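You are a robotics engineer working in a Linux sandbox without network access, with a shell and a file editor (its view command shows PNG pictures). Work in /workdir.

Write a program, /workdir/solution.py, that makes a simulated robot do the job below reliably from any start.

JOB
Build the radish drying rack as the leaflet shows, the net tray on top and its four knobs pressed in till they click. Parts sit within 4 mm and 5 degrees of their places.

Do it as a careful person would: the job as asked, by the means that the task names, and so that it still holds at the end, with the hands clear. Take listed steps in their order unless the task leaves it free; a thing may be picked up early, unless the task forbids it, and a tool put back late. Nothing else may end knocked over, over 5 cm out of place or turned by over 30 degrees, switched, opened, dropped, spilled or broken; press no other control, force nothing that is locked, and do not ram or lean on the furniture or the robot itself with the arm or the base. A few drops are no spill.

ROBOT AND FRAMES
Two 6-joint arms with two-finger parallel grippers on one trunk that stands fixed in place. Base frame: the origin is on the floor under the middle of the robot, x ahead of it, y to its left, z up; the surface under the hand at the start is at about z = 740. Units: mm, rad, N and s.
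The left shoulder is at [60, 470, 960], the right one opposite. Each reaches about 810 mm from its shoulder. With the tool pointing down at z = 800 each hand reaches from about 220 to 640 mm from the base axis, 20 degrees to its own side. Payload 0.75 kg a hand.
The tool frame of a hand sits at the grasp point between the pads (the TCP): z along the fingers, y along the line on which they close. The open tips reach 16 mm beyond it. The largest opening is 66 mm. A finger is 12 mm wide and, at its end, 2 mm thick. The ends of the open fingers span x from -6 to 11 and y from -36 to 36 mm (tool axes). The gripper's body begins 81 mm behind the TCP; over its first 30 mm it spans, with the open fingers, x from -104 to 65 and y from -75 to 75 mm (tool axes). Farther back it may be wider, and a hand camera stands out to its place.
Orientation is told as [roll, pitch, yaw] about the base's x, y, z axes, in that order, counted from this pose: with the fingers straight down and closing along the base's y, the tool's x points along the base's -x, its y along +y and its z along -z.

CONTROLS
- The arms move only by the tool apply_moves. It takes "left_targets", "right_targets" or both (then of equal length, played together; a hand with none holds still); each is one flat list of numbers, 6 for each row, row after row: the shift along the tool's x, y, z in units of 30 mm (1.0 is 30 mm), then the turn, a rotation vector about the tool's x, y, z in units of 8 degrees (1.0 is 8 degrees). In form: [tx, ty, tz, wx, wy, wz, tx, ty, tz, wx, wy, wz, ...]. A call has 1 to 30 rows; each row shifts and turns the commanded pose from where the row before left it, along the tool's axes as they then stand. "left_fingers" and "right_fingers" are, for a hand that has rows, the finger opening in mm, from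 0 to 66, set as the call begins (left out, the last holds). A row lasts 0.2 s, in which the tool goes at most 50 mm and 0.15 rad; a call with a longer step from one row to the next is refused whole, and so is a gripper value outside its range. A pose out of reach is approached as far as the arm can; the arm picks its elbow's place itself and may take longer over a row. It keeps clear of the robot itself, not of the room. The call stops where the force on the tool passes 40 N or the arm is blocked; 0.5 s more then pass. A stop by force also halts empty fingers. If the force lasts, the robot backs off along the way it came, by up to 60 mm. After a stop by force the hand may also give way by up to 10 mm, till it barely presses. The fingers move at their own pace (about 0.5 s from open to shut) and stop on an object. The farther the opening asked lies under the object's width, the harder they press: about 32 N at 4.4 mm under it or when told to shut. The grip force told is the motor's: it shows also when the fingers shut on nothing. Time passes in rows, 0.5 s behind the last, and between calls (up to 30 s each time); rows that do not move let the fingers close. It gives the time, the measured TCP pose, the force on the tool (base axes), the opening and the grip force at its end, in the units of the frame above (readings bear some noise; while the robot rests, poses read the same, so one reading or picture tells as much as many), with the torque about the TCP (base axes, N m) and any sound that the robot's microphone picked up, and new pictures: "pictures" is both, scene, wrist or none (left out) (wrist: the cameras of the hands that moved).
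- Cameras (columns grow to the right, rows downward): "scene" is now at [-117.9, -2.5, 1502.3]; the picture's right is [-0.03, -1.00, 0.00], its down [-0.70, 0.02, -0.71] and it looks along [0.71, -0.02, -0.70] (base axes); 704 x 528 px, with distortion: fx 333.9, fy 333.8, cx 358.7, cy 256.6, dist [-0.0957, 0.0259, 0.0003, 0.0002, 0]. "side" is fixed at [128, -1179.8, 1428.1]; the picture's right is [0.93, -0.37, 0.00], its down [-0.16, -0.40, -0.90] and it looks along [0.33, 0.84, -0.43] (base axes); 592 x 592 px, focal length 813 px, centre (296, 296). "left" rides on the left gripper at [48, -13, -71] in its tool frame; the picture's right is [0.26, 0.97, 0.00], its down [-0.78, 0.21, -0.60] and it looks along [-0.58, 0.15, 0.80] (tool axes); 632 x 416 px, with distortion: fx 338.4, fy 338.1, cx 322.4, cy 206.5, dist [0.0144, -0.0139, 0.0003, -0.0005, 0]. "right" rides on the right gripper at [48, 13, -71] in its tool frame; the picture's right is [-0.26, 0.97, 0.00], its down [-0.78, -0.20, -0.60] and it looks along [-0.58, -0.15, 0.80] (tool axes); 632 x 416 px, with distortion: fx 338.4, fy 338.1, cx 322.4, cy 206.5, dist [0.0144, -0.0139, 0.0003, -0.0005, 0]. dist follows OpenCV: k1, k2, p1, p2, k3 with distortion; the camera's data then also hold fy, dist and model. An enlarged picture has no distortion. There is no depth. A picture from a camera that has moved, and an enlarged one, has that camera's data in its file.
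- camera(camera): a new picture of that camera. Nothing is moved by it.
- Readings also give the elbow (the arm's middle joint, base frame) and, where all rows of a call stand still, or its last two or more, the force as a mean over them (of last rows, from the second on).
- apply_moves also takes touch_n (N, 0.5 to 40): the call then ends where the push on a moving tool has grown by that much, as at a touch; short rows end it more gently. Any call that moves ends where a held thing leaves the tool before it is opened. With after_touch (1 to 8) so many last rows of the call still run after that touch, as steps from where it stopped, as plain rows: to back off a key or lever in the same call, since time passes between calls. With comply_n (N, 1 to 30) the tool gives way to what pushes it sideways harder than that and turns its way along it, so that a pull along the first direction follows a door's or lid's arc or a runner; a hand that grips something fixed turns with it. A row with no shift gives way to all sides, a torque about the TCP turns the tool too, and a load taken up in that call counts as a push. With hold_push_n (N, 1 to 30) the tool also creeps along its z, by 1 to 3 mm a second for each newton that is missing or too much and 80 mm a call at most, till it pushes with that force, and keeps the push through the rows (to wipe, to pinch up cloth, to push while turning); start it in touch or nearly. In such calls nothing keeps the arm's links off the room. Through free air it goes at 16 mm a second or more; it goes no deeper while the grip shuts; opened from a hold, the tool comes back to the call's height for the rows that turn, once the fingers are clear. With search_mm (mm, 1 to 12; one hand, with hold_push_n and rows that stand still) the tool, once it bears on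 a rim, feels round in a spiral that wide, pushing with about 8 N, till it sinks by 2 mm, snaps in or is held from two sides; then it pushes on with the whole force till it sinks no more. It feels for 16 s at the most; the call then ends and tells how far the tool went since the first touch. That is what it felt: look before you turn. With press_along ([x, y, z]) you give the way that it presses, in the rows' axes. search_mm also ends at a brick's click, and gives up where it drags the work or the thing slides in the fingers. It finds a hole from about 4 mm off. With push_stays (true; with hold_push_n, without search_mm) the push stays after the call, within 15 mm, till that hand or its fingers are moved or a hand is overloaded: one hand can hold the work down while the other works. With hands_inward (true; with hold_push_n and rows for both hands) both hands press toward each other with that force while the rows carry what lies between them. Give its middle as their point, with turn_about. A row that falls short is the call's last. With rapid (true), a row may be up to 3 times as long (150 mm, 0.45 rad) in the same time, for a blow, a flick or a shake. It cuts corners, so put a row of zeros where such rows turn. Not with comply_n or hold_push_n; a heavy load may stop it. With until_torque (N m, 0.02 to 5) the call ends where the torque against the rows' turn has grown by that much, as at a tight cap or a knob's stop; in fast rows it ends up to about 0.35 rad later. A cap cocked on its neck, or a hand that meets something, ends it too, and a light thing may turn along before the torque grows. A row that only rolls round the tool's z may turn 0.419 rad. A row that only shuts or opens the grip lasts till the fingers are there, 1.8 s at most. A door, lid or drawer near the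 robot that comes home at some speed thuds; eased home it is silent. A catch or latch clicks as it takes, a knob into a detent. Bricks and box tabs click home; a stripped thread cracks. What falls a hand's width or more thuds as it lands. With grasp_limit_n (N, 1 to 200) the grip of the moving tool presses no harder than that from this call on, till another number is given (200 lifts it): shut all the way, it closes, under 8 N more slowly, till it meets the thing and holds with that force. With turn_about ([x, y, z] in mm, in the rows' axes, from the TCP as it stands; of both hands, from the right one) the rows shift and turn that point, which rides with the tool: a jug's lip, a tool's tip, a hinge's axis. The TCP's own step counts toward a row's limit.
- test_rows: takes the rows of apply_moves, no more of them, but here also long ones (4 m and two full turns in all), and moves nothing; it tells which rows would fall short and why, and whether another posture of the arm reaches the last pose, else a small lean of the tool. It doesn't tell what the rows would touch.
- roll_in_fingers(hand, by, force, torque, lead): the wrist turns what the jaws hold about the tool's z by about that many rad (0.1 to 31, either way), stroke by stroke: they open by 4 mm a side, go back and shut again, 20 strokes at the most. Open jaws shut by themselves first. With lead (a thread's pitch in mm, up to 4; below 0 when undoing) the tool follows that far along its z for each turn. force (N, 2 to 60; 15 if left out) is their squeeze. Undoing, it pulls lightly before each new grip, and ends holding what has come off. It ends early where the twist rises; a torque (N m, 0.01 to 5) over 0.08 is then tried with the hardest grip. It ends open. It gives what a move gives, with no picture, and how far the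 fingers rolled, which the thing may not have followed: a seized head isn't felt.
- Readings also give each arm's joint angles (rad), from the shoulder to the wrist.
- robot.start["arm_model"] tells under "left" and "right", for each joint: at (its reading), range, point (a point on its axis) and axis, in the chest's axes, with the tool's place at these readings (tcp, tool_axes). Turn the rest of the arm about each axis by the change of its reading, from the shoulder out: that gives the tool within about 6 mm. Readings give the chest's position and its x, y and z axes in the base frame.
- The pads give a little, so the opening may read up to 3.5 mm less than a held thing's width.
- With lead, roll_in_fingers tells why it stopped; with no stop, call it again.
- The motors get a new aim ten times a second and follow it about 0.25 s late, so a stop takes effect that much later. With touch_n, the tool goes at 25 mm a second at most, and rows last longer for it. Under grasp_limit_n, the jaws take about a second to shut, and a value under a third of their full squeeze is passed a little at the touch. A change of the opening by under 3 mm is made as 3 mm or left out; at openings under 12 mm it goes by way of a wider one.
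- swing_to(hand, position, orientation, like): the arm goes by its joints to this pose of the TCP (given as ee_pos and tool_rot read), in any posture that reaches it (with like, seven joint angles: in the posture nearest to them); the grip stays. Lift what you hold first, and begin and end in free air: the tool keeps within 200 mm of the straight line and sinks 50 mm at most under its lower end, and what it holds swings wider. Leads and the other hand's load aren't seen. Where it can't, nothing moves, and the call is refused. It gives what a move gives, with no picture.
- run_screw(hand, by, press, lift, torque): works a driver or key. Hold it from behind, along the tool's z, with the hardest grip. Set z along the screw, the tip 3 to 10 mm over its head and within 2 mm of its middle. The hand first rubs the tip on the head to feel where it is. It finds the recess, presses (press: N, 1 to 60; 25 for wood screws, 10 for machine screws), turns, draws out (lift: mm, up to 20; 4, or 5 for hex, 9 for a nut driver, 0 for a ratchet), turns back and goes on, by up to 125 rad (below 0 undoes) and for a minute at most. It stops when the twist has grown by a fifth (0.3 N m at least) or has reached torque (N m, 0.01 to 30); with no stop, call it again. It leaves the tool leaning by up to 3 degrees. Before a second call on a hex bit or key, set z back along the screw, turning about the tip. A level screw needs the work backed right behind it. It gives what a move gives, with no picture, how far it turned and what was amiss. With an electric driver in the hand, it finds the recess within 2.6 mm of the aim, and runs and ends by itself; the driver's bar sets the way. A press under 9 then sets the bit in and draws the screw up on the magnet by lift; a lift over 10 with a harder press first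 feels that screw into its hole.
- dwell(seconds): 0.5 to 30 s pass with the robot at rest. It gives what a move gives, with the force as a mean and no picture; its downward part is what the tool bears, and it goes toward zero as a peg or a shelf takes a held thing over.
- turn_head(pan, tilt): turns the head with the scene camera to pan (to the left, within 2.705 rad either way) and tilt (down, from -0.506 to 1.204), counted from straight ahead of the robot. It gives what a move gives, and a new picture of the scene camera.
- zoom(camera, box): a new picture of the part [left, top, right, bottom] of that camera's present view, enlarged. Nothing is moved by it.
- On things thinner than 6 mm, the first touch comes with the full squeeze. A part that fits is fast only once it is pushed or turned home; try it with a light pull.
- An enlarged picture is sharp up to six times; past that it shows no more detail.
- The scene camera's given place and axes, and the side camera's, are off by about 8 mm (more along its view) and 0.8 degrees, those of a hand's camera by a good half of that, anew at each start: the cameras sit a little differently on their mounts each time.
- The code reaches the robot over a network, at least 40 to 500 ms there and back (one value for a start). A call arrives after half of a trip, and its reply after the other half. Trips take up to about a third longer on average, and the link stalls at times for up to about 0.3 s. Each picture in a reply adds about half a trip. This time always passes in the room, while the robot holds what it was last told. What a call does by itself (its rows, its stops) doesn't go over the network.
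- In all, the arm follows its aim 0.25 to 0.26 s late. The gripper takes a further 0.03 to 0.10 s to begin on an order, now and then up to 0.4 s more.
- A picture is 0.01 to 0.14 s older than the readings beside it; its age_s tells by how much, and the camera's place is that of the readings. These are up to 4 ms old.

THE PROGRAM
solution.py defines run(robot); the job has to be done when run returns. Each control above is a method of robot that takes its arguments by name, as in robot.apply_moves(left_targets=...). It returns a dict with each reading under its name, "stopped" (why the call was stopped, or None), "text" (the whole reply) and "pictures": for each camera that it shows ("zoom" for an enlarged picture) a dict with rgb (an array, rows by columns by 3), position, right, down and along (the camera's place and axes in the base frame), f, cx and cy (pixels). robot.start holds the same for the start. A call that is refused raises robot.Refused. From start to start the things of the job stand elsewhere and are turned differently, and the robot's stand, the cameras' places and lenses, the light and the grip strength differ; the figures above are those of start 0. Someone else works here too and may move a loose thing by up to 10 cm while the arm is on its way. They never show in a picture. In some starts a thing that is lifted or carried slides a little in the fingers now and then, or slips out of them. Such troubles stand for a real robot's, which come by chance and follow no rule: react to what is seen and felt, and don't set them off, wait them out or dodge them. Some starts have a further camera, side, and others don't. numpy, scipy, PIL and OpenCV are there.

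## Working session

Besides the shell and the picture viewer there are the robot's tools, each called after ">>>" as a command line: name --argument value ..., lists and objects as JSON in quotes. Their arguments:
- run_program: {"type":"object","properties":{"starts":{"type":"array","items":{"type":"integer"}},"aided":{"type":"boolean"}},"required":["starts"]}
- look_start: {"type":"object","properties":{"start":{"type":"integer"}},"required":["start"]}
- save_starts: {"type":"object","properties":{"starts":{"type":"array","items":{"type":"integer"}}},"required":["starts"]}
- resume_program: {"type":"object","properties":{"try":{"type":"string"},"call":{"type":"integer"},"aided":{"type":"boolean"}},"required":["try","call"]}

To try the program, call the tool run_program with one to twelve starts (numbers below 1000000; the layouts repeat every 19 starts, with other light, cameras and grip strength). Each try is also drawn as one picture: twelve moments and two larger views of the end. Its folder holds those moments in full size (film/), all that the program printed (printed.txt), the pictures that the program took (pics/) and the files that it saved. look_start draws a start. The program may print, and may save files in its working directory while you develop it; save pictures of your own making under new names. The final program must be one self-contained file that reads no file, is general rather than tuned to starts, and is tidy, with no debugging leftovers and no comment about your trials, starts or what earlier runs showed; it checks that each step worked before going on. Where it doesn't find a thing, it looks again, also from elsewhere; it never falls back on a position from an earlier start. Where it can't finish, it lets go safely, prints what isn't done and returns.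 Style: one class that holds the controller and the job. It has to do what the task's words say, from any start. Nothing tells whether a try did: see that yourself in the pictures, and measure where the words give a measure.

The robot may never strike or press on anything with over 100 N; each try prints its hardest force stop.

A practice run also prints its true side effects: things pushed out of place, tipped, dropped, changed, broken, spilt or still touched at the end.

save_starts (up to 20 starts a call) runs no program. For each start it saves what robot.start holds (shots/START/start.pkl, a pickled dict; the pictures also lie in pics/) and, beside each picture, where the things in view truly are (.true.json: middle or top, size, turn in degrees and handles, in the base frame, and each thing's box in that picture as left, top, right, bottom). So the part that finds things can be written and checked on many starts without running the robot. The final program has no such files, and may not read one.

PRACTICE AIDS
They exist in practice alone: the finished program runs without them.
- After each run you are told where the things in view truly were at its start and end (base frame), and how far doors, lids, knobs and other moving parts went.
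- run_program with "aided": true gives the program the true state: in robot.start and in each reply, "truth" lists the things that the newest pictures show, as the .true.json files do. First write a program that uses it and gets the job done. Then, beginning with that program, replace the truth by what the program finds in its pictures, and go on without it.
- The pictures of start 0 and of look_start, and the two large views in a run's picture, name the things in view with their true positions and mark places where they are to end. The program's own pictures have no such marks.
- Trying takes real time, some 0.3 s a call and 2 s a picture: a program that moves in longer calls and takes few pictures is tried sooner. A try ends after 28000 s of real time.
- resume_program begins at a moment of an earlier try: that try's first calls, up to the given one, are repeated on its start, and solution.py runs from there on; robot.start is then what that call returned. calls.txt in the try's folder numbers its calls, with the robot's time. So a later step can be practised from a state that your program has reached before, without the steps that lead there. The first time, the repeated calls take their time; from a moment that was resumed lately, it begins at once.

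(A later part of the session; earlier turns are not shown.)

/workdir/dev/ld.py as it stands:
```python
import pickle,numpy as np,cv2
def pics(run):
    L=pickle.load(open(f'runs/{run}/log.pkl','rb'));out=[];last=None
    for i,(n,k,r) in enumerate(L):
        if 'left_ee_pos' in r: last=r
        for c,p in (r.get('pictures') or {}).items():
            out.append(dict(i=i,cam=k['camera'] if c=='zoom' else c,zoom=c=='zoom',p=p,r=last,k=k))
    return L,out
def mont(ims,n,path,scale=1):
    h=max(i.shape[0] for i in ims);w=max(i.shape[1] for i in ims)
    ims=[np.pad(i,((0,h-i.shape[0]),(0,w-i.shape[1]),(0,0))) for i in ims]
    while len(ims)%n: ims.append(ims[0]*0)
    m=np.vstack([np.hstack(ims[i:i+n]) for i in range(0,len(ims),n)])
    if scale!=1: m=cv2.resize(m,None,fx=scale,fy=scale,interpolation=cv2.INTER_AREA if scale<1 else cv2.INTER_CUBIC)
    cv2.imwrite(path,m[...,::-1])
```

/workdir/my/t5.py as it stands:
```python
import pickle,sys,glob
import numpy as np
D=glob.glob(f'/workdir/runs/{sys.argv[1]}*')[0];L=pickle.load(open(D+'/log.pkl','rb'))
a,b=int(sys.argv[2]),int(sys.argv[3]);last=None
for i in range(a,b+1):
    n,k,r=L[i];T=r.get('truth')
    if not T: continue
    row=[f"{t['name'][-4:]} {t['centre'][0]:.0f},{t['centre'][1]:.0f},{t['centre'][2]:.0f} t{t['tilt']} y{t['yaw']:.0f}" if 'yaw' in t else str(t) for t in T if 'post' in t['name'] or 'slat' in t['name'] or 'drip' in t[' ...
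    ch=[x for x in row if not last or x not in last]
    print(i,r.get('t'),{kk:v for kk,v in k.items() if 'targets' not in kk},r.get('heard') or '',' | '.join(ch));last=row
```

>>> run_program --starts '[88,89,91,94,95,96,97,98]' --aided true

```text
start 88: the program ran to its end; ended at 1174 s after 701 calls; force stops 0; side effects: none; picture: runs/069_start88/film.png
truly, at the start (base frame, mm): drip tray middle [554.0, 58.0, 756.0], turned 20.0 degrees; slatted tray middle [489.0, 468.0, 756.0], turned -138.0 degrees; net tray middle [510.0, -428.0, 756.0], turned 83.0 degrees; bamboo post middle [449.0, 216.0, 785.0], turned -91.0 degrees; bamboo post middle [488.0, -159.0, 785.0], turned -105.0 degrees; bamboo post middle [497.0, 215.0, 785.0], turned -91.0 degrees; bamboo post middle [534.0, -172.0, 785.0], turned -105.0 degrees; bamboo post middle [545.0, 214.0, 785.0], turned -91.0 degrees; bamboo post middle [580.0, -185.0, 785.0], turned -105.0 degrees; bamboo post middle [593.0, 214.0, 785.0], turned -91.0 degrees; bamboo post middle [627.0, -197.0, 785.0], turned -105.0 degrees; corner knob middle [651.0, 250.0, 752.0], turned -25.0 degrees; corner knob middle [347.0, -258.0, 752.0], turned -161.0 degrees; corner knob middle [310.0, -3.0, 752.0], turned -83.0 degrees; corner knob middle [359.0, -20.0, 752.0], turned -113.0 degrees; peg board middle [511.0, -166.0, 748.0], turned -105.0 degrees
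truly, at the end (base frame, mm): drip tray middle [486.0, 16.0, 756.0], turned 75.0 degrees; slatted tray middle [486.0, 16.0, 846.0], turned 75.0 degrees; net tray middle [486.0, 16.0, 936.0], turned -105.0 degrees; bamboo post middle [580.0, 105.0, 801.0], turned -88.0 degrees; bamboo post middle [523.0, -108.0, 801.0], turned -100.0 degrees; bamboo post middle [449.0, 140.0, 801.0], turned -59.0 degrees; bamboo post middle [392.0, -72.0, 801.0], turned -90.0 degrees; bamboo post middle [580.0, 105.0, 891.0], turned -89.0 degrees; bamboo post middle [523.0, -107.0, 891.0], turned -59.0 degrees; bamboo post middle [448.0, 140.0, 891.0], turned -104.0 degrees; bamboo post middle [391.0, -72.0, 891.0], turned -74.0 degrees; corner knob middle [392.0, -73.0, 957.0], turned 165.0 degrees; corner knob middle [523.0, -107.0, 957.0], turned -104.0 degrees; corner knob middle [448.0, 140.0, 957.0], turned 75.0 degrees; corner knob middle [580.0, 105.0, 957.0], turned 73.0 degrees
The rack is built and its four knobs have clicked.
702 calls 1173s cpu 146 | 446:the post is not where it was

start 89: the program ran to its end; ended at 2012 s after 934 calls; force stops 0; side effects: rack knob1 on the floor; picture: runs/069_start89/film.png
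truly, at the start (base frame, mm): drip tray middle [587.0, 186.0, 756.0], turned 72.0 degrees; slatted tray middle [509.0, 619.0, 756.0], turned 51.0 degrees; net tray middle [499.0, -182.0, 756.0], turned 110.0 degrees; bamboo post middle [407.0, 413.0, 785.0], turned -88.0 degrees; bamboo post middle [427.0, -1.0, 785.0], turned -90.0 degrees; bamboo post middle [455.0, 414.0, 785.0], turned -88.0 degrees; bamboo post middle [475.0, -1.0, 785.0], turned -90.0 degrees; bamboo post middle [503.0, 416.0, 785.0], turned -88.0 degrees; bamboo post middle [523.0, 0.0, 785.0], turned -90.0 degrees; bamboo post middle [551.0, 417.0, 785.0], turned -88.0 degrees; bamboo post middle [571.0, 0.0, 785.0], turned -90.0 degrees; corner knob middle [350.0, 77.0, 752.0], turned -30.0 degrees; corner knob middle [329.0, -95.0, 752.0], turned -7.0 degrees; corner knob middle [405.0, 137.0, 752.0], turned 145.0 degrees; corner knob middle [327.0, 282.0, 752.0], turned 155.0 degrees; peg board middle [451.0, -1.0, 748.0], turned -90.0 degrees
truly, at the end (base frame, mm): drip tray middle [451.0, 183.0, 756.0], turned 89.0 degrees; slatted tray middle [451.0, 182.0, 846.0], turned -90.0 degrees; net tray middle [451.0, 182.0, 936.0], turned 89.0 degrees; bamboo post middle [520.0, 292.0, 801.0], turned -76.0 degrees; bamboo post middle [518.0, 72.0, 801.0], turned -102.0 degrees; bamboo post middle [384.0, 293.0, 801.0], turned -106.0 degrees; bamboo post middle [382.0, 73.0, 801.0], turned -119.0 degrees; bamboo post middle [520.0, 292.0, 891.0], turned -106.0 degrees; bamboo post middle [518.0, 72.0, 891.0], turned -76.0 degrees; bamboo post middle [384.0, 293.0, 891.0], turned -106.0 degrees; bamboo post middle [382.0, 73.0, 891.0], turned -76.0 degrees; corner knob middle [382.0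, 73.0, 957.0], turned -130.0 degrees; corner knob middle [887.0, -416.0, 12.0], turned -77.0 degrees; corner knob middle [518.0, 72.0, 957.0], turned -139.0 degrees; corner knob middle [520.0, 292.0, 957.0], turned 113.0 degrees; peg board middle [429.0, 413.0, 748.0], turned -88.0 degrees
Not done: knobs (a knob is not to be found).
935 calls 2012s cpu 238 | 89:the knob slipped out of the left hand | 470:the post is not where it was | 557:the post is not where it was | 784:there is no free way for the left arm | 805:the knob slipped out of the left hand | 825:a knob is not to be found | 843:a knob is not to be found | 861:a knob is not to be found | 879:a knob is not to be found | 897:a knob is not to be found | 915:a knob is not to be found | 933:a knob is not to be found

start 91: the program ran to its end; ended at 1259 s after 743 calls; force stops 0; side effects: none; picture: runs/069_start91/film.png
truly, at the start (base frame, mm): drip tray middle [558.0, -129.0, 756.0], turned -179.0 degrees; slatted tray middle [537.0, 290.0, 756.0], turned 34.0 degrees; net tray middle [525.0, -495.0, 756.0], turned 141.0 degrees; bamboo post middle [489.0, 88.0, 785.0], turned -85.0 degrees; bamboo post middle [404.0, -269.0, 785.0], turned -94.0 degrees; bamboo post middle [537.0, 93.0, 785.0], turned -85.0 degrees; bamboo post middle [452.0, -273.0, 785.0], turned -94.0 degrees; bamboo post middle [584.0, 97.0, 785.0], turned -85.0 degrees; bamboo post middle [500.0, -276.0, 785.0], turned -94.0 degrees; bamboo post middle [632.0, 101.0, 785.0], turned -85.0 degrees; bamboo post middle [548.0, -279.0, 785.0], turned -94.0 degrees; corner knob middle [363.0, -80.0, 752.0], turned -37.0 degrees; corner knob middle [397.0, -133.0, 752.0], turned -94.0 degrees; corner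 knob middle [331.0, 20.0, 752.0], turned -68.0 degrees; corner knob middle [307.0, -41.0, 752.0], turned 90.0 degrees; peg board middle [428.0, -271.0, 748.0], turned -94.0 degrees
truly, at the end (base frame, mm): drip tray middle [481.0, -87.0, 756.0], turned 103.0 degrees; slatted tray middle [481.0, -87.0, 846.0], turned -77.0 degrees; net tray middle [481.0, -87.0, 936.0], turned -77.0 degrees; bamboo post middle [523.0, 36.0, 801.0], turned -123.0 degrees; bamboo post middle [572.0, -179.0, 801.0], turned -30.0 degrees; bamboo post middle [391.0, 5.0, 801.0], turned -93.0 degrees; bamboo post middle [439.0, -209.0, 801.0], turned -82.0 degrees; bamboo post middle [523.0, 36.0, 891.0], turned -93.0 degrees; bamboo post middle [572.0, -179.0, 891.0], turned -107.0 degrees; bamboo post middle [391.0, 6.0, 891.0], turned -93.0 degrees; bamboo post middle [439.0, -209.0, 891.0], turned -74.0 degrees; corner knob middle [572.0, -179.0, 957.0], turned -168.0 degrees; corner knob middle [439.0, -209.0, 957.0], turned -112.0 degrees; corner knob middle [523.0, 36.0, 957.0], turned 119.0 degrees; corner knob middle [391.0, 6.0, 957.0], turned -167.0 degrees
The rack is built and its four knobs have clicked.
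744 calls 1258s cpu 181

start 94: the program ran to its end; ended at 1927 s after 1235 calls; force stops 1, the hardest at 40 N; side effects: none; picture: runs/069_start94/film.png
truly, at the start (base frame, mm): drip tray middle [468.0, -32.0, 756.0], turned -165.0 degrees; slatted tray middle [704.0, 329.0, 756.0], turned -167.0 degrees; net tray middle [503.0, -453.0, 756.0], turned -31.0 degrees; bamboo post middle [436.0, 177.0, 785.0], turned -90.0 degrees; bamboo post middle [485.0, -222.0, 785.0], turned -88.0 degrees; bamboo post middle [484.0, 177.0, 785.0], turned -90.0 degrees; bamboo post middle [533.0, -221.0, 785.0], turned -88.0 degrees; bamboo post middle [532.0, 177.0, 785.0], turned -90.0 degrees; bamboo post middle [581.0, -219.0, 785.0], turned -88.0 degrees; bamboo post middle [580.0, 177.0, 785.0], turned -90.0 degrees; bamboo post middle [629.0, -218.0, 785.0], turned -88.0 degrees; corner knob middle [577.0, 125.0, 752.0], turned -27.0 degrees; corner knob middle [379.0, 118.0, 752.0], turned 71.0 degrees; corner knob middle [671.0, 103.0, 752.0], turned 109.0 degrees; corner knob middle [391.0, -176.0, 752.0], turned -93.0 degrees; peg board middle [460.0, 177.0, 748.0], turned -90.0 degrees
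truly, at the end (base frame, mm): drip tray middle [466.0, -14.0, 756.0], turned -93.0 degrees; slatted tray middle [466.0, -14.0, 846.0], turned 87.0 degrees; net tray middle [467.0, -14.0, 936.0], turned 87.0 degrees; bamboo post middle [404.0, 99.0, 891.0], turned -153.0 degrees; bamboo post middle [529.0, -127.0, 801.0], turned -81.0 degrees; bamboo post middle [539.0, 93.0, 801.0], turned -143.0 degrees; bamboo post middle [393.0, -121.0, 801.0], turned -25.0 degrees; bamboo post middle [403.0, 99.0, 801.0], turned -121.0 degrees; bamboo post middle [530.0, -127.0, 891.0], turned -153.0 degrees; bamboo post middle [540.0, 93.0, 891.0], turned -93.0 degrees; bamboo post middle [393.0, -121.0, 891.0], turned -62.0 degrees; corner knob middle [511.0, 120.0, 752.0], turned 162.0 degrees; corner knob middle [540.0, 93.0, 957.0], turned 117.0 degrees; corner knob middle [671.0, 103.0, 752.0], turned 109.0 degrees; corner knob middle [529.0, -127.0, 957.0], turned -71.0 degrees
Not done: knobs (a part cannot be brought to its place).
1236 calls 1927s cpu 324 | 369:the left hand did not get hold of the knob | 383:the left arm stopped: stopped in row 1 (left hand): the force on the tool passed its limit at 40 N (the readings are from after the stop); the commanded pose is now the measured one | 426:the post is not where it was | 439:the left hand did not get hold of the knob | 453:the left hand did not get hold of the knob | 744:the knob does not go into its place | 884:the knob does not go into its place | 1014:the knob does not go into its place | 1071:the left hand did not get hold of the knob | 1172:a part cannot be brought to its place | 1183:a part cannot be brought to its place | 1190:a part cannot be brought to its place | 1199:a part cannot be brought to its place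 | 1206:a part cannot be brought to its place | 1213:a part cannot be brought to its place | 1220:a part cannot be brought to its place | 1227:a part cannot be brought to its place | 1234:a part cannot be brought to its place

start 95: the program ran to its end; ended at 1302 s after 756 calls; force stops 0; side effects: none; picture: runs/069_start95/film.png
truly, at the start (base frame, mm): drip tray middle [574.0, 85.0, 756.0], turned -15.0 degrees; slatted tray middle [491.0, 512.0, 756.0], turned 179.0 degrees; net tray middle [468.0, -360.0, 756.0], turned 138.0 degrees; bamboo post middle [538.0, 327.0, 785.0], turned -77.0 degrees; bamboo post middle [500.0, -123.0, 785.0], turned -81.0 degrees; bamboo post middle [585.0, 338.0, 785.0], turned -77.0 degrees; bamboo post middle [548.0, -116.0, 785.0], turned -81.0 degrees; bamboo post middle [632.0, 348.0, 785.0], turned -77.0 degrees; bamboo post middle [595.0, -109.0, 785.0], turned -81.0 degrees; bamboo post middle [679.0, 359.0, 785.0], turned -77.0 degrees; bamboo post middle [643.0, -102.0, 785.0], turned -81.0 degrees; corner knob middle [377.0, 154.0, 752.0], turned 60.0 degrees; corner knob middle [396.0, 19.0, 752.0], turned -104.0 degrees; corner knob middle [388.0, 69.0, 752.0], turned -1.0 degrees; corner knob middle [313.0, -167.0, 752.0], turned -12.0 degrees; peg board middle [524.0, -120.0, 748.0], turned -81.0 degrees
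truly, at the end (base frame, mm): drip tray middle [459.0, 90.0, 756.0], turned 59.0 degrees; slatted tray middle [459.0, 90.0, 846.0], turned 59.0 degrees; net tray middle [459.0, 89.0, 936.0], turned 59.0 degrees; bamboo post middle [574.0, 149.0, 801.0], turned -90.0 degrees; bamboo post middle [460.0, -40.0, 801.0], turned -64.0 degrees; bamboo post middle [458.0, 219.0, 801.0], turned -91.0 degrees; bamboo post middle [344.0, 31.0, 801.0], turned -61.0 degrees; bamboo post middle [574.0, 149.0, 891.0], turned -91.0 degrees; bamboo post middle [460.0, -40.0, 891.0], turned -78.0 degrees; bamboo post middle [458.0, 219.0, 891.0], turned -92.0 degrees; bamboo post middle [344.0, 31.0, 891.0], turned -46.0 degrees; corner knob middle [458.0, 219.0, 957.0], turned 41.0 degrees; corner knob middle [344.0, 31.0, 957.0], turned -149.0 degrees; corner knob middle [574.0, 148.0, 957.0], turned 140.0 degrees; corner knob middle [460.0, -40.0, 957.0], turned -76.0 degrees
The rack is built and its four knobs have clicked.
757 calls 1301s cpu 347

start 96: the program ran to its end; ended at 1798 s after 875 calls; force stops 0; side effects: none; picture: runs/069_start96/film.png
truly, at the start (base frame, mm): drip tray middle [592.0, -52.0, 756.0], turned 73.0 degrees; slatted tray middle [666.0, 328.0, 756.0], turned 61.0 degrees; net tray middle [525.0, -505.0, 756.0], turned -72.0 degrees; bamboo post middle [486.0, 127.0, 785.0], turned -90.0 degrees; bamboo post middle [486.0, -267.0, 785.0], turned -90.0 degrees; bamboo post middle [534.0, 127.0, 785.0], turned -90.0 degrees; bamboo post middle [534.0, -267.0, 785.0], turned -90.0 degrees; bamboo post middle [582.0, 127.0, 785.0], turned -90.0 degrees; bamboo post middle [582.0, -267.0, 785.0], turned -90.0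 degrees; bamboo post middle [630.0, 127.0, 785.0], turned -90.0 degrees; bamboo post middle [630.0, -267.0, 785.0], turned -90.0 degrees; corner knob middle [365.0, -60.0, 752.0], turned -105.0 degrees; corner knob middle [461.0, -310.0, 752.0], turned 130.0 degrees; corner knob middle [443.0, 60.0, 752.0], turned -88.0 degrees; corner knob middle [426.0, -148.0, 752.0], turned 107.0 degrees; peg board middle [510.0, -267.0, 748.0], turned -90.0 degrees
truly, at the end (base frame, mm): drip tray middle [446.0, -41.0, 756.0], turned 90.0 degrees; slatted tray middle [446.0, -41.0, 846.0], turned -90.0 degrees; net tray middle [525.0, -505.0, 756.0], turned -72.0 degrees; bamboo post middle [497.0, 27.0, 771.0], turned 5.0 degrees; bamboo post middle [513.0, 70.0, 801.0], turned -74.0 degrees; bamboo post middle [492.0, -39.0, 757.0], turned 0.0 degrees; bamboo post middle [515.0, -150.0, 801.0], turned -90.0 degrees; bamboo post middle [377.0, 69.0, 801.0], turned -119.0 degrees; bamboo post middle [379.0, -151.0, 801.0], turned -69.0 degrees; bamboo post middle [513.0, 70.0, 891.0], turned -105.0 degrees; bamboo post middle [377.0, 69.0, 891.0], turned -44.0 degrees; corner knob middle [409.0, 288.0, 752.0], turned 89.0 degrees; corner knob middle [461.0, -310.0, 752.0], turned 130.0 degrees; corner knob middle [446.0, 485.0, 752.0], turned 90.0 degrees; corner knob middle [376.0, -722.0, 752.0], turned -90.0 degrees
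Not done: upper posts, net tray, knobs (a post is not to be found).
876 calls 1798s cpu 375 | 261:the post is not where it was | 290:the post slipped out of the right hand | 537:the slatted tray slipped out of the left hand | 729:a post is not to be found | 748:a post is not to be found | 766:a post is not to be found | 784:a post is not to be found | 802:a post is not to be found | 820:a post is not to be found | 838:a post is not to be found | 856:a post is not to be found | 874:a post is not to be found

start 97: the program ran to its end; ended at 1382 s after 698 calls; force stops 0; side effects: none; picture: runs/069_start97/film.png
truly, at the start (base frame, mm): drip tray middle [487.0, -50.0, 756.0], turned -85.0 degrees; slatted tray middle [485.0, 442.0, 756.0], turned -134.0 degrees; net tray middle [515.0, -418.0, 756.0], turned 132.0 degrees; bamboo post middle [550.0, 144.0, 785.0], turned -81.0 degrees; bamboo post middle [463.0, -217.0, 785.0], turned -91.0 degrees; bamboo post middle [597.0, 151.0, 785.0], turned -81.0 degrees; bamboo post middle [511.0, -218.0, 785.0], turned -91.0 degrees; bamboo post middle [645.0, 159.0, 785.0], turned -81.0 degrees; bamboo post middle [559.0, -218.0, 785.0], turned -91.0 degrees; bamboo post middle [692.0, 166.0, 785.0], turned -81.0 degrees; bamboo post middle [607.0, -219.0, 785.0], turned -91.0 degrees; corner knob middle [392.0, 162.0, 752.0], turned 158.0 degrees; corner knob middle [316.0, -134.0, 752.0], turned 140.0 degrees; corner knob middle [407.0, 244.0, 752.0], turned -27.0 degrees; corner knob middle [336.0, 101.0, 752.0], turned 123.0 degrees; peg board middle [487.0, -217.0, 748.0], turned -91.0 degrees
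truly, at the end (base frame, mm): drip tray middle [437.0, -37.0, 756.0], turned -89.0 degrees; slatted tray middle [437.0, -37.0, 846.0], turned -89.0 degrees; net tray middle [515.0, -418.0, 756.0], turned 132.0 degrees; bamboo post middle [503.0, 74.0, 801.0], turned -86.0 degrees; bamboo post middle [507.0, -146.0, 801.0], turned -89.0 degrees; bamboo post middle [367.0, 72.0, 801.0], turned -118.0 degrees; bamboo post middle [370.0, -148.0, 801.0], turned -88.0 degrees; bamboo post middle [462.0, 27.0, 848.0], turned -8.0 degrees; bamboo post middle [406.0, -661.0, 781.0], turned 165.0 degrees; bamboo post middle [359.0, 66.0, 895.0], turned -59.0 degrees; bamboo post middle [611.0, -219.0, 785.0], turned -91.0 degrees; corner knob middle [418.0, 615.0, 752.0], turned -90.0 degrees; corner knob middle [298.0, -147.0, 752.0], turned -180.0 degrees; corner knob middle [407.0, 244.0, 752.0], turned -27.0 degrees; corner knob middle [299.0, 162.0, 752.0], turned 90.0 degrees
Not done: upper posts, net tray, knobs (the slatted tray is not where it was).
699 calls 1382s cpu 171 | 435:the slatted tray is not where it was | 463:the slatted tray is not where it was | 494:the post is not where it was | 526:the slatted tray is not where it was | 535:the board is not where it was | 577:the slatted tray is not where it was | 602:the board is not where it was | 609:the board is not where it was | 677:the slatted tray is not where it was

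start 98: the program ran to its end; ended at 1162 s after 703 calls; force stops 0; side effects: none; picture: runs/069_start98/film.png
truly, at the start (base frame, mm): drip tray middle [469.0, 99.0, 756.0], turned 6.0 degrees; slatted tray middle [549.0, 465.0, 756.0], turned -86.0 degrees; net tray middle [492.0, -373.0, 756.0], turned 33.0 degrees; bamboo post middle [377.0, 260.0, 785.0], turned -101.0 degrees; bamboo post middle [468.0, -137.0, 785.0], turned -93.0 degrees; bamboo post middle [424.0, 251.0, 785.0], turned -101.0 degrees; bamboo post middle [516.0, -140.0, 785.0], turned -93.0 degrees; bamboo post middle [471.0, 241.0, 785.0], turned -101.0 degrees; bamboo post middle [564.0, -142.0, 785.0], turned -93.0 degrees; bamboo post middle [518.0, 232.0, 785.0], turned -101.0 degrees; bamboo post middle [612.0, -145.0, 785.0], turned -93.0 degrees; corner knob middle [367.0, -79.0, 752.0], turned -89.0 degrees; corner knob middle [288.0, -74.0, 752.0], turned -129.0 degrees; corner knob middle [690.0, 209.0, 752.0], turned -28.0 degrees; corner knob middle [514.0, -57.0, 752.0], turned -160.0 degrees; peg board middle [400.0, 255.0, 748.0], turned -101.0 degrees
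truly, at the end (base frame, mm): drip tray middle [512.0, 50.0, 756.0], turned -15.0 degrees; slatted tray middle [513.0, 50.0, 846.0], turned 165.0 degrees; net tray middle [513.0, 50.0, 936.0], turned -15.0 degrees; bamboo post middle [637.0, 87.0, 801.0], turned -144.0 degrees; bamboo post middle [601.0, -45.0, 801.0], turned -46.0 degrees; bamboo post middle [424.0, 144.0, 801.0], turned -120.0 degrees; bamboo post middle [389.0, 13.0, 801.0], turned -46.0 degrees; bamboo post middle [637.0, 87.0, 891.0], turned -55.0 degrees; bamboo post middle [601.0, -45.0, 891.0], turned -31.0 degrees; bamboo post middle [424.0, 144.0, 891.0], turned -121.0 degrees; bamboo post middle [389.0, 13.0, 891.0], turned -76.0 degrees; corner knob middle [389.0, 13.0, 957.0], turned -150.0 degrees; corner knob middle [425.0, 144.0, 957.0], turned -23.0 degrees; corner knob middle [637.0, 87.0, 957.0], turned 120.0 degrees; corner knob middle [602.0, -45.0, 957.0], turned -112.0 degrees
The rack is built and its four knobs have clicked.
704 calls 1162s cpu 183 | 360:the post is not where it was | 483:the knob is not where it was
```

```bash
cd /workdir; for d in runs/069*; do echo == $d; grep -E "LEAN|HEARD thud" $d/dbg.txt | sed -E 's/look . .* LEAN/LEAN/' | cut -c1-110; done
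```

```text
== runs/069_start88
[128 323s]   LEAN 0.1 true t0 z801 sway  went -1.9 0.9 -30.3 h 0.6  hold -0.5 -0.0 -1.0 0.2 -0.3 -0.1 a=0.77/1
[196 400s]   LEAN 0.3 true t0 z801 sway 0 went 0.7 -0.8 -16.8 h 0.2  hold -0.2 0.2 -0.5 -0.1 0.3 0.0 a=0.71/13
[229 448s]   LEAN 0.4 true t0 z801 sway 00 went 3.8 0.5 -16.8 h 1.0  hold -0.8 0.3 -2.3 -0.3 0.2 0.1 a=0.77/14
[265 490s]   LEAN 0.3 true t0 z801 sway 000 went 0.5 0.1 -16.1 h 0.6  hold -0.8 0.1 -0.7 0.0 -0.3 -0.0 a=0.73/
[344 611s]   LEAN 0.2 true t0 z891 sway 0000 went 1.5 -0.9 -13.3 h -0.1  hold -1.1 -0.4 -0.3 0.2 -0.1 -0.1 a=0
[378 656s]   LEAN 0.2 true t0 z891 sway 00000 went 0.0 -0.3 -20.5 h 0.4  hold -0.3 -0.3 -1.0 0.1 -0.1 -0.0 a=0
[410 704s]   LEAN 0.2 true t0 z891 sway 000000 went 0.5 0.4 -16.9 h 0.2  hold -0.7 0.4 -0.3 0.0 -0.2 0.0 a=0.7
[443 749s]   LEAN 0.1 true t0 z891 sway 0000000 went 1.4 1.3 -16.7 h 0.3  hold -0.5 0.4 -0.3 0.1 -0.1 -0.0 a=0
== runs/069_start89
[180 507s]   LEAN 0.3 true t0 z801 sway  went 0.6 -0.4 -18.7 h 0.2  hold -0.4 -0.1 -0.3 -0.2 0.1 0.0 a=0.72/16
[229 581s]   LEAN 0.5 true t2 z801 sway 0 went 3.7 -2.0 -14.4 h 0.7  hold -1.4 0.7 -0.9 0.3 0.4 0.0 a=0.68/155
[309 702s]   LEAN 0.1 true t0 z801 sway 00 went 0.5 -0.1 -13.9 h -0.3  hold -0.8 -0.1 0.6 -0.0 0.1 0.0 a=0.58/
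[345 761s]   LEAN 0.1 true t0 z801 sway 00 went 2.7 -2.6 -16.3 h 0.1  hold -0.8 0.5 -0.4 0.1 -0.1 0.0 a=0.54/1
[431 920s]   LEAN 0.1 true t0 z891 sway 0000 went 1.3 0.4 -18.2 h 0.0  hold -0.5 0.6 -0.8 0.1 -0.3 -0.0 a=0.68
[467 979s]   LEAN 0.4 true t0 z891 sway 0000 went 1.8 -1.3 -15.0 h 0.3  hold -0.7 -0.0 -0.8 0.1 -0.3 -0.1 a=0.
[520 1076s]   LEAN 0.5 true t0 z891 sway 000000 went 1.3 1.3 -12.5 h 0.4  hold -1.1 -0.1 -0.5 -0.1 0.4 0.1 a=0
[554 1132s]   LEAN 0.5 true t0 z891 sway 0000000 went 0.7 1.9 -15.6 h 0.4  hold -0.9 0.4 -0.5 -0.2 0.2 0.2 a=0
[805 1620s] HEARD thud, thud, thud, thud
== runs/069_start91
[177 444s]   LEAN 0.4 true t0 z801 sway  went 0.1 -0.9 -12.2 h 0.0  hold -0.9 0.1 0.4 0.0 0.3 -0.0 a=0.67/129
[229 505s]   LEAN 0.2 true t0 z801 sway 0 went 1.9 -2.1 -18.2 h 0.7  hold -0.6 0.5 -0.4 0.2 0.0 -0.1 a=0.60/12
[266 560s]   LEAN 0.3 true t0 z801 sway 00 went 1.5 1.0 -17.3 h -0.0  hold 0.1 -0.3 0.2 -0.0 -0.4 -0.0 a=0.83/
[299 599s]   LEAN 0.4 true t0 z801 sway 000 went 2.0 2.6 -16.0 h 0.4  hold -0.2 0.3 -0.6 0.4 -0.2 -0.1 a=0.66/
[376 720s]   LEAN 0.5 true t0 z891 sway 0000 went 2.3 -1.8 -13.0 h 0.2  hold -1.4 0.1 -1.1 0.2 0.3 -0.1 a=0.66
[413 767s]   LEAN 0.9 true t1 z891 sway 00000 went 0.9 -0.9 -15.3 h 0.6  hold -0.3 1.2 -0.7 0.7 0.2 -0.6 a=0.2
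[449 818s]   LEAN 0.1 true t0 z891 sway 000000 went 2.2 0.1 -16.1 h 0.1  hold -0.2 -0.6 -0.5 0.0 -0.2 -0.0 a=0
[482 859s]   LEAN 0.3 true t0 z891 sway 0000000 went 2.0 2.1 -17.9 h 0.4  hold -0.4 -0.1 -0.3 -0.0 -0.3 -0.0 a
== runs/069_start94
[171 397s]   LEAN 0.1 true t0 z801 sway  went 0.8 -0.2 -20.6 h 0.5  hold -0.5 0.4 -0.8 -0.0 -0.2 0.0 a=0.61/15
[207 437s]   LEAN 0.7 true t0 z801 sway 0 went -0.5 0.3 -22.7 h -1.3  hold -0.5 0.5 -0.5 -0.1 0.3 0.1 a=0.60/1
[243 488s]   LEAN 0.7 true t0 z801 sway 00 went 1.2 -0.2 -13.5 h -0.9  hold 0.8 -0.1 0.1 0.1 -0.8 -0.0 a=0.57/
[277 526s]   LEAN 0.2 true t0 z801 sway 000 went 3.2 2.6 -17.0 h 0.8  hold -0.5 -0.3 -1.4 0.1 -0.1 -0.0 a=0.71
[356 648s]   LEAN 0.1 true t0 z891 sway 0000 went -0.3 0.6 -16.4 h -0.8  hold 0.2 0.5 0.6 0.1 -0.1 -0.0 a=0.48
[423 768s]   LEAN 0.7 true t0 z891 sway 00000 went 1.0 -3.1 -19.6 h 1.9  hold -1.3 -1.3 -2.2 -0.6 0.2 0.2 a=0.
[506 922s]   LEAN 0.3 true t0 z891 sway 000000 went 2.5 -0.2 -17.3 h -0.0  hold -0.4 0.2 -0.2 -0.1 0.2 0.0 a=0
[542 969s]   LEAN 3.2 true t0 z891 sway 0000000 went 2.1 1.7 -15.3 h -0.6  hold -0.9 0.1 0.8 0.3 -3.3 -0.2 a=0
[544 972s]   LEAN 0.1 true t0 z891 sway 0000000 went 2.1 1.9 -20.8 h 0.3  hold -0.7 0.6 -0.2 -0.0 -0.3 0.0 a=0
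== runs/069_start95
[180 461s]   LEAN 0.2 true t0 z801 sway  went 0.5 1.0 -22.2 h 0.2  hold 0.4 0.4 -0.4 -0.1 -0.2 0.1 a=0.67/156
[216 504s]   LEAN 0.4 true t0 z801 sway 0 went 2.0 -1.4 -16.0 h 0.0  hold -0.3 0.4 0.2 -0.2 -0.3 0.1 a=0.55/12
[251 552s]   LEAN 0.5 true t0 z801 sway 00 went 2.1 1.3 -18.6 h 0.3  hold -1.1 -0.2 -0.0 0.1 0.3 -0.1 a=0.68/1
[310 619s]   LEAN 0.2 true t0 z801 sway 000 went 0.9 0.6 -15.7 h -0.0  hold -0.1 -0.7 -0.3 -0.1 -0.2 0.0 a=0.4
[394 748s]   LEAN 0.2 true t0 z891 sway 0000 went 0.6 0.5 -18.4 h 0.1  hold -0.2 0.4 -0.1 -0.1 -0.3 0.0 a=0.63
[430 794s]   LEAN 0.3 true t0 z891 sway 00000 went 1.9 -1.0 -14.8 h 0.0  hold -0.5 -0.1 -0.2 -0.0 -0.2 -0.0 a=
[464 844s]   LEAN 0.3 true t0 z891 sway 000000 went 0.4 0.1 -16.2 h -1.6  hold 0.5 -0.0 1.6 -0.1 -0.2 0.1 a=0.
[497 890s]   LEAN 2.3 true t0 z891 sway 0000000 went 1.6 1.3 -18.4 h -0.8  hold -0.7 -0.3 1.1 -0.1 -2.4 0.0 a=
[499 893s]   LEAN 0.4 true t0 z891 sway 0000000 went 1.5 1.4 -25.0 h 0.1  hold -0.6 -0.1 -0.7 -0.2 0.1 0.2 a=0
== runs/069_start96
[188 471s]   LEAN 0.2 true t0 z801 sway  went 0.9 0.0 -19.1 h 0.4  hold -0.1 0.4 -0.7 0.2 -0.1 -0.0 a=0.72/150
[221 513s]   LEAN 0.3 true t0 z801 sway 0 went 2.1 -1.2 -17.5 h -0.9  hold -0.5 -0.0 0.4 0.0 0.3 -0.0 a=0.64/1
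[258 564s]   LEAN 1.1 true t2 z801 sway 00 went 2.2 2.0 -16.2 h 0.9  hold 1.0 -0.6 -1.8 -0.9 -0.4 0.2 a=0.72/1
[393 832s]   LEAN 0.2 true t0 z801 sway  went 1.2 3.5 -14.9 h 1.8  hold 1.4 0.3 -1.2 0.1 0.1 0.2 a=0.73/124
[430 888s]   LEAN 0.1 true t0 z801 sway 0 went 1.4 -1.1 -17.9 h 0.6  hold -0.5 0.5 -0.7 -0.1 -0.1 0.0 a=0.55/1
[466 937s]   LEAN 0.1 true t0 z801 sway 00 went 1.4 -0.0 -19.0 h 0.5  hold -0.3 -0.1 -1.1 -0.1 -0.1 0.0 a=0.75
[502 980s]   LEAN 0.3 true t0 z801 sway 000 went 1.8 2.0 -18.1 h 0.4  hold -0.1 0.1 -0.7 0.1 -0.2 -0.0 a=0.63/
[669 1302s]   LEAN 0.1 true t0 z891 sway 0000 went 0.9 -0.3 -14.0 h -0.0  hold -0.6 0.4 0.3 0.2 0.0 -0.1 a=0.5
[726 1376s]   LEAN 0.6 true t0 z891 sway 00000 went 0.9 1.7 -15.5 h -1.2  hold -0.1 -0.0 0.7 0.0 -0.7 -0.0 a=0
== runs/069_start97
[190 448s]   LEAN 0.2 true t0 z801 sway  went 0.4 -0.7 -16.5 h 0.2  hold -0.2 0.3 -0.3 -0.1 -0.3 0.0 a=0.62/15
[244 523s]   LEAN 0.1 true t0 z801 sway 0 went 0.1 -0.5 -18.4 h 0.7  hold -0.4 -0.1 -1.1 0.1 0.1 -0.0 a=0.53/1
[279 582s]   LEAN 0.4 true t0 z801 sway 00 went -0.9 -1.3 -20.3 h 0.2  hold 0.5 -0.3 0.1 0.3 0.1 -0.1 a=0.74/1
[314 631s]   LEAN 0.4 true t0 z801 sway 000 went 1.7 0.7 -18.6 h 0.7  hold -0.6 -0.1 -1.0 0.3 0.2 -0.1 a=0.59/
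[397 776s]   LEAN 0.2 true t0 z891 sway 0000 went 1.6 0.0 -14.2 h 0.1  hold -1.0 0.2 -0.4 0.0 0.1 -0.0 a=0.59/
[431 832s]   LEAN 0.2 true t0 z891 sway 00000 went 0.2 -1.6 -18.2 h -0.1  hold -0.5 0.7 0.5 0.1 0.1 -0.0 a=0.6
[459 883s]   LEAN 0.2 true t0 z891 sway 00000 went 0.1 -1.7 -16.6 h 0.7  hold -1.2 0.1 -0.2 0.1 0.3 -0.0 a=0.6
[491 940s]   LEAN 0.2 true t0 z891 sway 00000 went 0.8 -1.2 -6.0 h 0.6  hold -0.8 -0.1 0.3 0.1 0.2 -0.1 a=0.66
[561 1117s]   LEAN 0.5 true t0 z785 sway 000099 went 1.4 0.2 -19.2 h -0.5  hold 0.1 -0.5 0.1 -0.1 0.5 0.1 a=0.
[661 1310s]   LEAN 0.5 true t0 z785 sway 000099 went 0.3 0.7 -19.1 h 0.0  hold -0.2 -2.6 -0.1 0.1 -0.4 -0.0 a=
== runs/069_start98
[126 326s]   LEAN 0.9 true t1 z801 sway  went 2.0 -0.4 -11.7 h 0.4  hold -0.5 1.1 0.8 0.8 -0.0 -0.6 a=0.61/131
[162 366s]   LEAN 0.2 true t0 z801 sway 0 went 2.0 -2.1 -16.0 h 0.4  hold -0.2 0.3 -1.1 -0.2 -0.0 0.1 a=0.57/1
[202 421s]   LEAN 0.4 true t0 z801 sway 00 went 3.7 2.8 -16.5 h -0.3  hold -0.8 -0.0 1.2 0.1 0.3 -0.1 a=0.68/1
[237 459s]   LEAN 0.1 true t0 z801 sway 000 went 1.9 2.9 -13.9 h 0.4  hold -1.2 0.1 -0.4 0.0 0.1 -0.0 a=0.56/1
[321 585s]   LEAN 0.3 true t0 z891 sway 0000 went 1.2 0.1 -20.0 h 0.5  hold -0.6 0.6 0.7 0.1 -0.1 -0.2 a=0.59/
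[357 625s]   LEAN 0.3 true t0 z891 sway 0000 went 1.9 -1.3 -17.7 h -0.0  hold -0.5 0.4 0.0 0.2 -0.1 -0.1 a=0.2
[394 685s]   LEAN 0.5 true t0 z891 sway 000000 went 1.5 1.5 -4.9 h 0.2  hold -0.7 -0.5 -0.3 -0.1 0.4 0.2 a=0.6
[428 725s]   LEAN 0.3 true t0 z891 sway 0000000 went 1.2 2.4 -14.9 h -0.0  hold -0.8 0.3 0.1 -0.1 0.2 0.1 a=0.
```

```bash
cd /workdir && awk -F'[][ ]' '$2>=398 && $2<=500' runs/069_start97/dbg.txt | cut -c1-230; python my/t5.py 069_start97 425 470 | cut -c1-260
```

```text
[400 781s]   look l post rel 0.4 -0.4 -0.5 moved 0.2 -0.1 0.1 a=0.79/107 all=0.81/343 
[400 781s]   left OK -110.1 68.0 32.1 tilt 0.3
[400 781s] MOVE post 710.4 166.5 756.0 -> 374.0 76.5 861.8 left cost 3.0 tilt-in-hand 42
[402 787s]   look l post rel -0.3 0.1 -0.6 moved -0.1 0.1 -0.0 a=1.00/106 all=0.89/166 
[402 787s]     square n=0 off 0.1 0.3 0.2
[405 791s]     settle z=60.5 n=1 off -0.3 0.4 0.8 F -2.6 1.8 -0.3
[406 793s]   grip 17.5
[409 797s]     lift n=3 1.0 -0.4 29.1 F 2.1 -0.9 -1.9
[410 798s]   look l   hold -0.3 0.5 0.3 0.2 0.2 -0.2 a=0.73/159
[413 809s]   look l slatted tray rel 0.4 0.2 1.2 moved -0.0 0.2 0.0 a=0.79/272 all=0.78/279  hold -0.1 0.0 0.0 -0.0 -0.1 -0.0 a=0.59/138
[415 812s]     settle z=133.9 n=2 off -0.7 -0.3 0.7 F -1.8 1.8 -0.3
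[415 812s]     square n=0 off -0.2 0.2 0.1
[419 816s]     glide n=3 from 0.4 -0.7 24.2 to -0.7 1.3 15.5 F 0.6 0.5 -0.2
[420 817s]   look l slatted tray rel 0.2 0.3 0.2 moved -0.0 0.2 -0.0 a=0.86/272 all=0.85/279  hold 0.0 0.0 0.0 -0.0 0.1 0.0 a=0.63/147
[422 820s]     glide n=2 from -0.6 1.1 15.3 to -0.2 0.7 12.8 F 0.1 0.1 2.2
[426 824s]     glide n=4 from -0.2 0.7 12.8 to -0.0 -0.2 5.2 F -0.7 0.6 0.2
[427 825s]   look l   hold -0.1 -0.1 0.1 -0.3 -0.7 0.3 a=0.66/125
[429 827s]     glide n=2 from -0.8 -0.6 5.1 to -1.0 -0.7 0.5 F -2.1 1.8 0.3
[431 832s]   look l slatted tray rel 0.3 -0.3 0.2 moved 0.3 -0.3 0.0 a=0.43/111 all=0.42/113 LEAN 0.2 true t0 z891 sway 00000 went 0.2 -1.6 -18.2 h -0.1  hold -0.5 0.7 0.5 0.1 0.1 -0.0 a=0.64/140
[434 837s]     lift n=3 -0.4 0.3 25.1 F 1.6 -0.7 -2.4
[435 838s]   grip 17.2
[435 838s] !!! the slatted tray is not where it was < look<look<stroke<stroke<lower<lower<leave
[440 846s] survey {} net tray 519,-417,0; drip tray 443,-34,0; board 491,-215,-0; board 593,147,-0; knob 310,166,12; knob 430,619,12; knob 304,-140,12; knob 418,246,12 built 7
[440 846s] MOVE post 541.8 635.6 1024.5 -> 374.2 75.7 862.0 left cost 1.4 tilt-in-hand 42
[442 861s]   look l slatted tray rel 0.3 0.6 -0.1 moved 0.1 0.7 -0.0 a=0.80/254 all=0.80/266  hold -0.3 -0.0 -0.2 -0.2 -0.3 0.2 a=0.70/161
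[443 862s]     settle z=133.9 n=1 off 0.1 -0.7 1.3 F 0.6 -0.2 1.0
[444 864s]     square n=1 off -0.1 -0.1 0.3
[447 867s]     glide n=2 from -0.8 -0.1 23.2 to -0.1 0.9 15.6 F 2.8 -1.4 0.7
[448 868s]   look l slatted tray rel -0.3 -0.5 0.3 moved -0.2 -0.3 0.0 a=0.73/297 all=0.72/304  hold 0.0 -0.0 -0.0 -0.0 0.0 0.0 a=0.69/163
[450 871s]     glide n=2 from -0.1 1.2 15.3 to 0.6 0.5 14.9 F 2.1 -0.8 0.5
[454 875s]     glide n=4 from 0.6 0.5 14.9 to -0.4 0.1 5.0 F 1.2 -1.1 1.7
[455 876s]   look l   hold -0.0 -0.0 0.0 -0.0 -0.0 0.0 a=0.66/139
[457 878s]     glide n=2 from -1.2 0.6 4.7 to -1.2 0.3 0.5 F -0.3 1.0 1.3
[459 883s]   look l slatted tray rel -0.3 -0.1 -0.1 moved -0.1 -0.2 -0.0 a=0.43/129 all=0.44/134 LEAN 0.2 true t0 z891 sway 00000 went 0.1 -1.7 -16.6 h 0.7  hold -1.2 0.1 -0.2 0.1 0.3 -0.0 a=0.66/112
[462 888s]     lift n=3 0.1 0.1 24.4 F 1.4 -1.5 -2.0
[463 889s]   grip 17.1
[463 889s] !!! the slatted tray is not where it was < look<look<stroke<stroke<lower<lower<leave
[468 897s] survey {} net tray 519,-417,0; drip tray 443,-34,0; board 491,-215,-0; board 593,147,-0; knob 310,166,12; knob 430,619,12; knob 304,-140,12; knob 418,246,12 built 7
[468 897s] MOVE post 542.9 637.5 1040.0 -> 374.1 75.6 862.0 left cost 2.2 tilt-in-hand 42
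[471 916s]   look l slatted tray rel 0.6 0.3 0.7 moved 0.3 0.4 0.0 a=0.88/471 all=0.88/489  hold -0.2 -0.1 -0.5 -0.1 0.5 0.1 a=0.65/103
[473 918s]     settle z=133.9 n=2 off -0.2 0.2 -0.4 F -0.2 -0.1 1.2
[475 921s]     square n=2 off -0.3 0.2 0.2
[479 925s]     glide n=3 from 0.5 -1.0 23.3 to -0.7 0.3 16.3 F 0.3 -0.2 1.1
[480 926s]   look l slatted tray rel -0.7 -0.1 0.1 moved -0.7 -0.0 -0.0 a=0.84/410 all=0.85/415  hold -0.1 -0.0 0.0 -0.0 0.0 0.0 a=0.77/119
[482 929s]     glide n=2 from 0.0 0.4 16.2 to 0.1 -0.1 13.4 F -0.1 -0.4 0.7
[486 933s]     glide n=4 from 0.1 -0.1 13.4 to 0.1 0.5 5.4 F 0.0 -0.8 2.2
[487 934s]   look l   hold -0.1 -0.0 -0.1 0.2 -0.0 -0.2 a=0.72/108
[489 937s]     glide n=2 from -0.4 0.6 4.7 to -0.2 0.3 0.5 F 0.6 -0.8 1.7
[491 940s]   look l slatted tray rel 0.2 -0.5 -0.2 moved 0.3 -0.4 -0.0 a=0.78/275 all=0.78/282 LEAN 0.2 true t0 z891 sway 00000 went 0.8 -1.2 -6.0 h 0.6  hold -0.8 -0.1 0.3 0.1 0.2 -0.1 a=0.66/102
[491 940s]     STROKE True went 0.8 -1.2 -6.0 F -1.6 2.9 6.9 t0 z891 sway 00000
[491 940s]   lower True -0.5 -0.2 0.6 -0.0 0.2 0.5
[494 945s]   look l post rel -1.6 -0.2 0.0 moved -1.7 0.2 -0.1 a=0.11/73 all=0.59/500 
[494 945s] !!! the post is not where it was < look<look<leave<leave<move<move<fill_corner
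425 822.8 {}  tray 437,-37,756 t0 y-90 | tray 437,-37,846 t0 y-90 | post 504,74,801 t0 y-89 | post 506,-146,801 t0 y-75 | post 368,73,801 t0 y-115 | post 370,-147,801 t0 y-89 | post 504,74,891 t0 y-180 | post 558,-218,785 t0 y-91 | post 368,73,899 t1 y-161 | p
426 823.8 {}  post 368,73,896 t1 y-161
427 824.9 {'pictures': 'wrist'}  
428 826.3 {}  post 368,73,893 t1 y-162
429 827.3 {}  post 368,73,892 t1 y-162
430 830.9 {}  post 368,72,801 t0 y-115 | post 505,73,891 t0 y-180 | post 369,72,891 t0 y-164
431 832.0 {'pictures': 'wrist'}  post 505,74,891 t0 y-180
432 833.7 {}  post 505,73,891 t0 y-180 | post 369,73,894 t0 y-164
433 835.2 {}  post 369,72,902 t1 y-165
434 836.8 {}  post 369,72,917 t1 y-165
435 838.1 {'grasp_limit_n': 200, 'left_fingers': 0}  post 369,73,917 t1 y-165
436 844.2 {}  post 535,633,1055 t2 y-95
437 845.5 {'pan': 0.0, 'tilt': 0.85}  
438 None {'camera': 'scene', 'box': [4, 160, 241, 384]}  post 535,633,1056 t2 y-95
439 None {'camera': 'scene', 'box': [233, 160, 474, 384]}  
440 None {'camera': 'scene', 'box': [466, 160, 704, 384]}  
441 859.8 {}  post 369,71,918 t1 y-179
442 860.8 {'pictures': 'wrist'}  post 368,71,918 t1 y-179
443 862.3 {}  post 368,72,916 t1 y-180
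444 863.6 {}  post 367,73,915 t0 y-180
445 865.0 {'grasp_limit_n': 1}  post 368,73,914 t0 y-179
446 866.1 {}  post 369,72,914 t0 y-179
447 867.1 {}  post 368,74,906 t0 y-179
448 868.2 {'pictures': 'wrist'}  
449 869.8 {}  
450 870.8 {}  post 369,73,906 t0 y-179
451 871.9 {}  post 369,72,905 t1 y-179
452 872.9 {}  post 368,73,901 t1 y-179
453 874.0 {}  post 368,73,898 t1 y-179
454 875.0 {}  post 505,74,891 t0 y-180 | post 368,73,896 t1 y-179
455 876.1 {'pictures': 'wrist'}  post 504,74,891 t0 y-180
456 877.4 {}  post 367,73,893 t1 y-179
457 878.5 {}  post 368,73,891 t1 y-179
458 881.5 {}  post 368,72,891 t0 y-179
459 882.6 {'pictures': 'wrist'}  
460 884.3 {}  post 368,72,894 t1 y-179
461 885.8 {}  post 369,71,902 t1 y-179
462 887.5 {}  post 370,72,917 t2 y-179
463 888.7 {'grasp_limit_n': 200, 'left_fingers': 0}  post 370,71,919 t1 y-179
464 895.3 {}  post 536,635,1070 t2 y-109
465 896.6 {'pan': 0.0, 'tilt': 0.85}  
466 None {'camera': 'scene', 'box': [4, 160, 241, 384]}  
467 None {'camera': 'scene', 'box': [233, 160, 474, 384]}  post 536,635,1071 t2 y-109
468 None {'camera': 'scene', 'box': [466, 160, 704, 384]}  
469 911.6 {}  post 469,180,955 t18 y-54
470 914.6 {}  post 366,70,918 t0 y-59
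```

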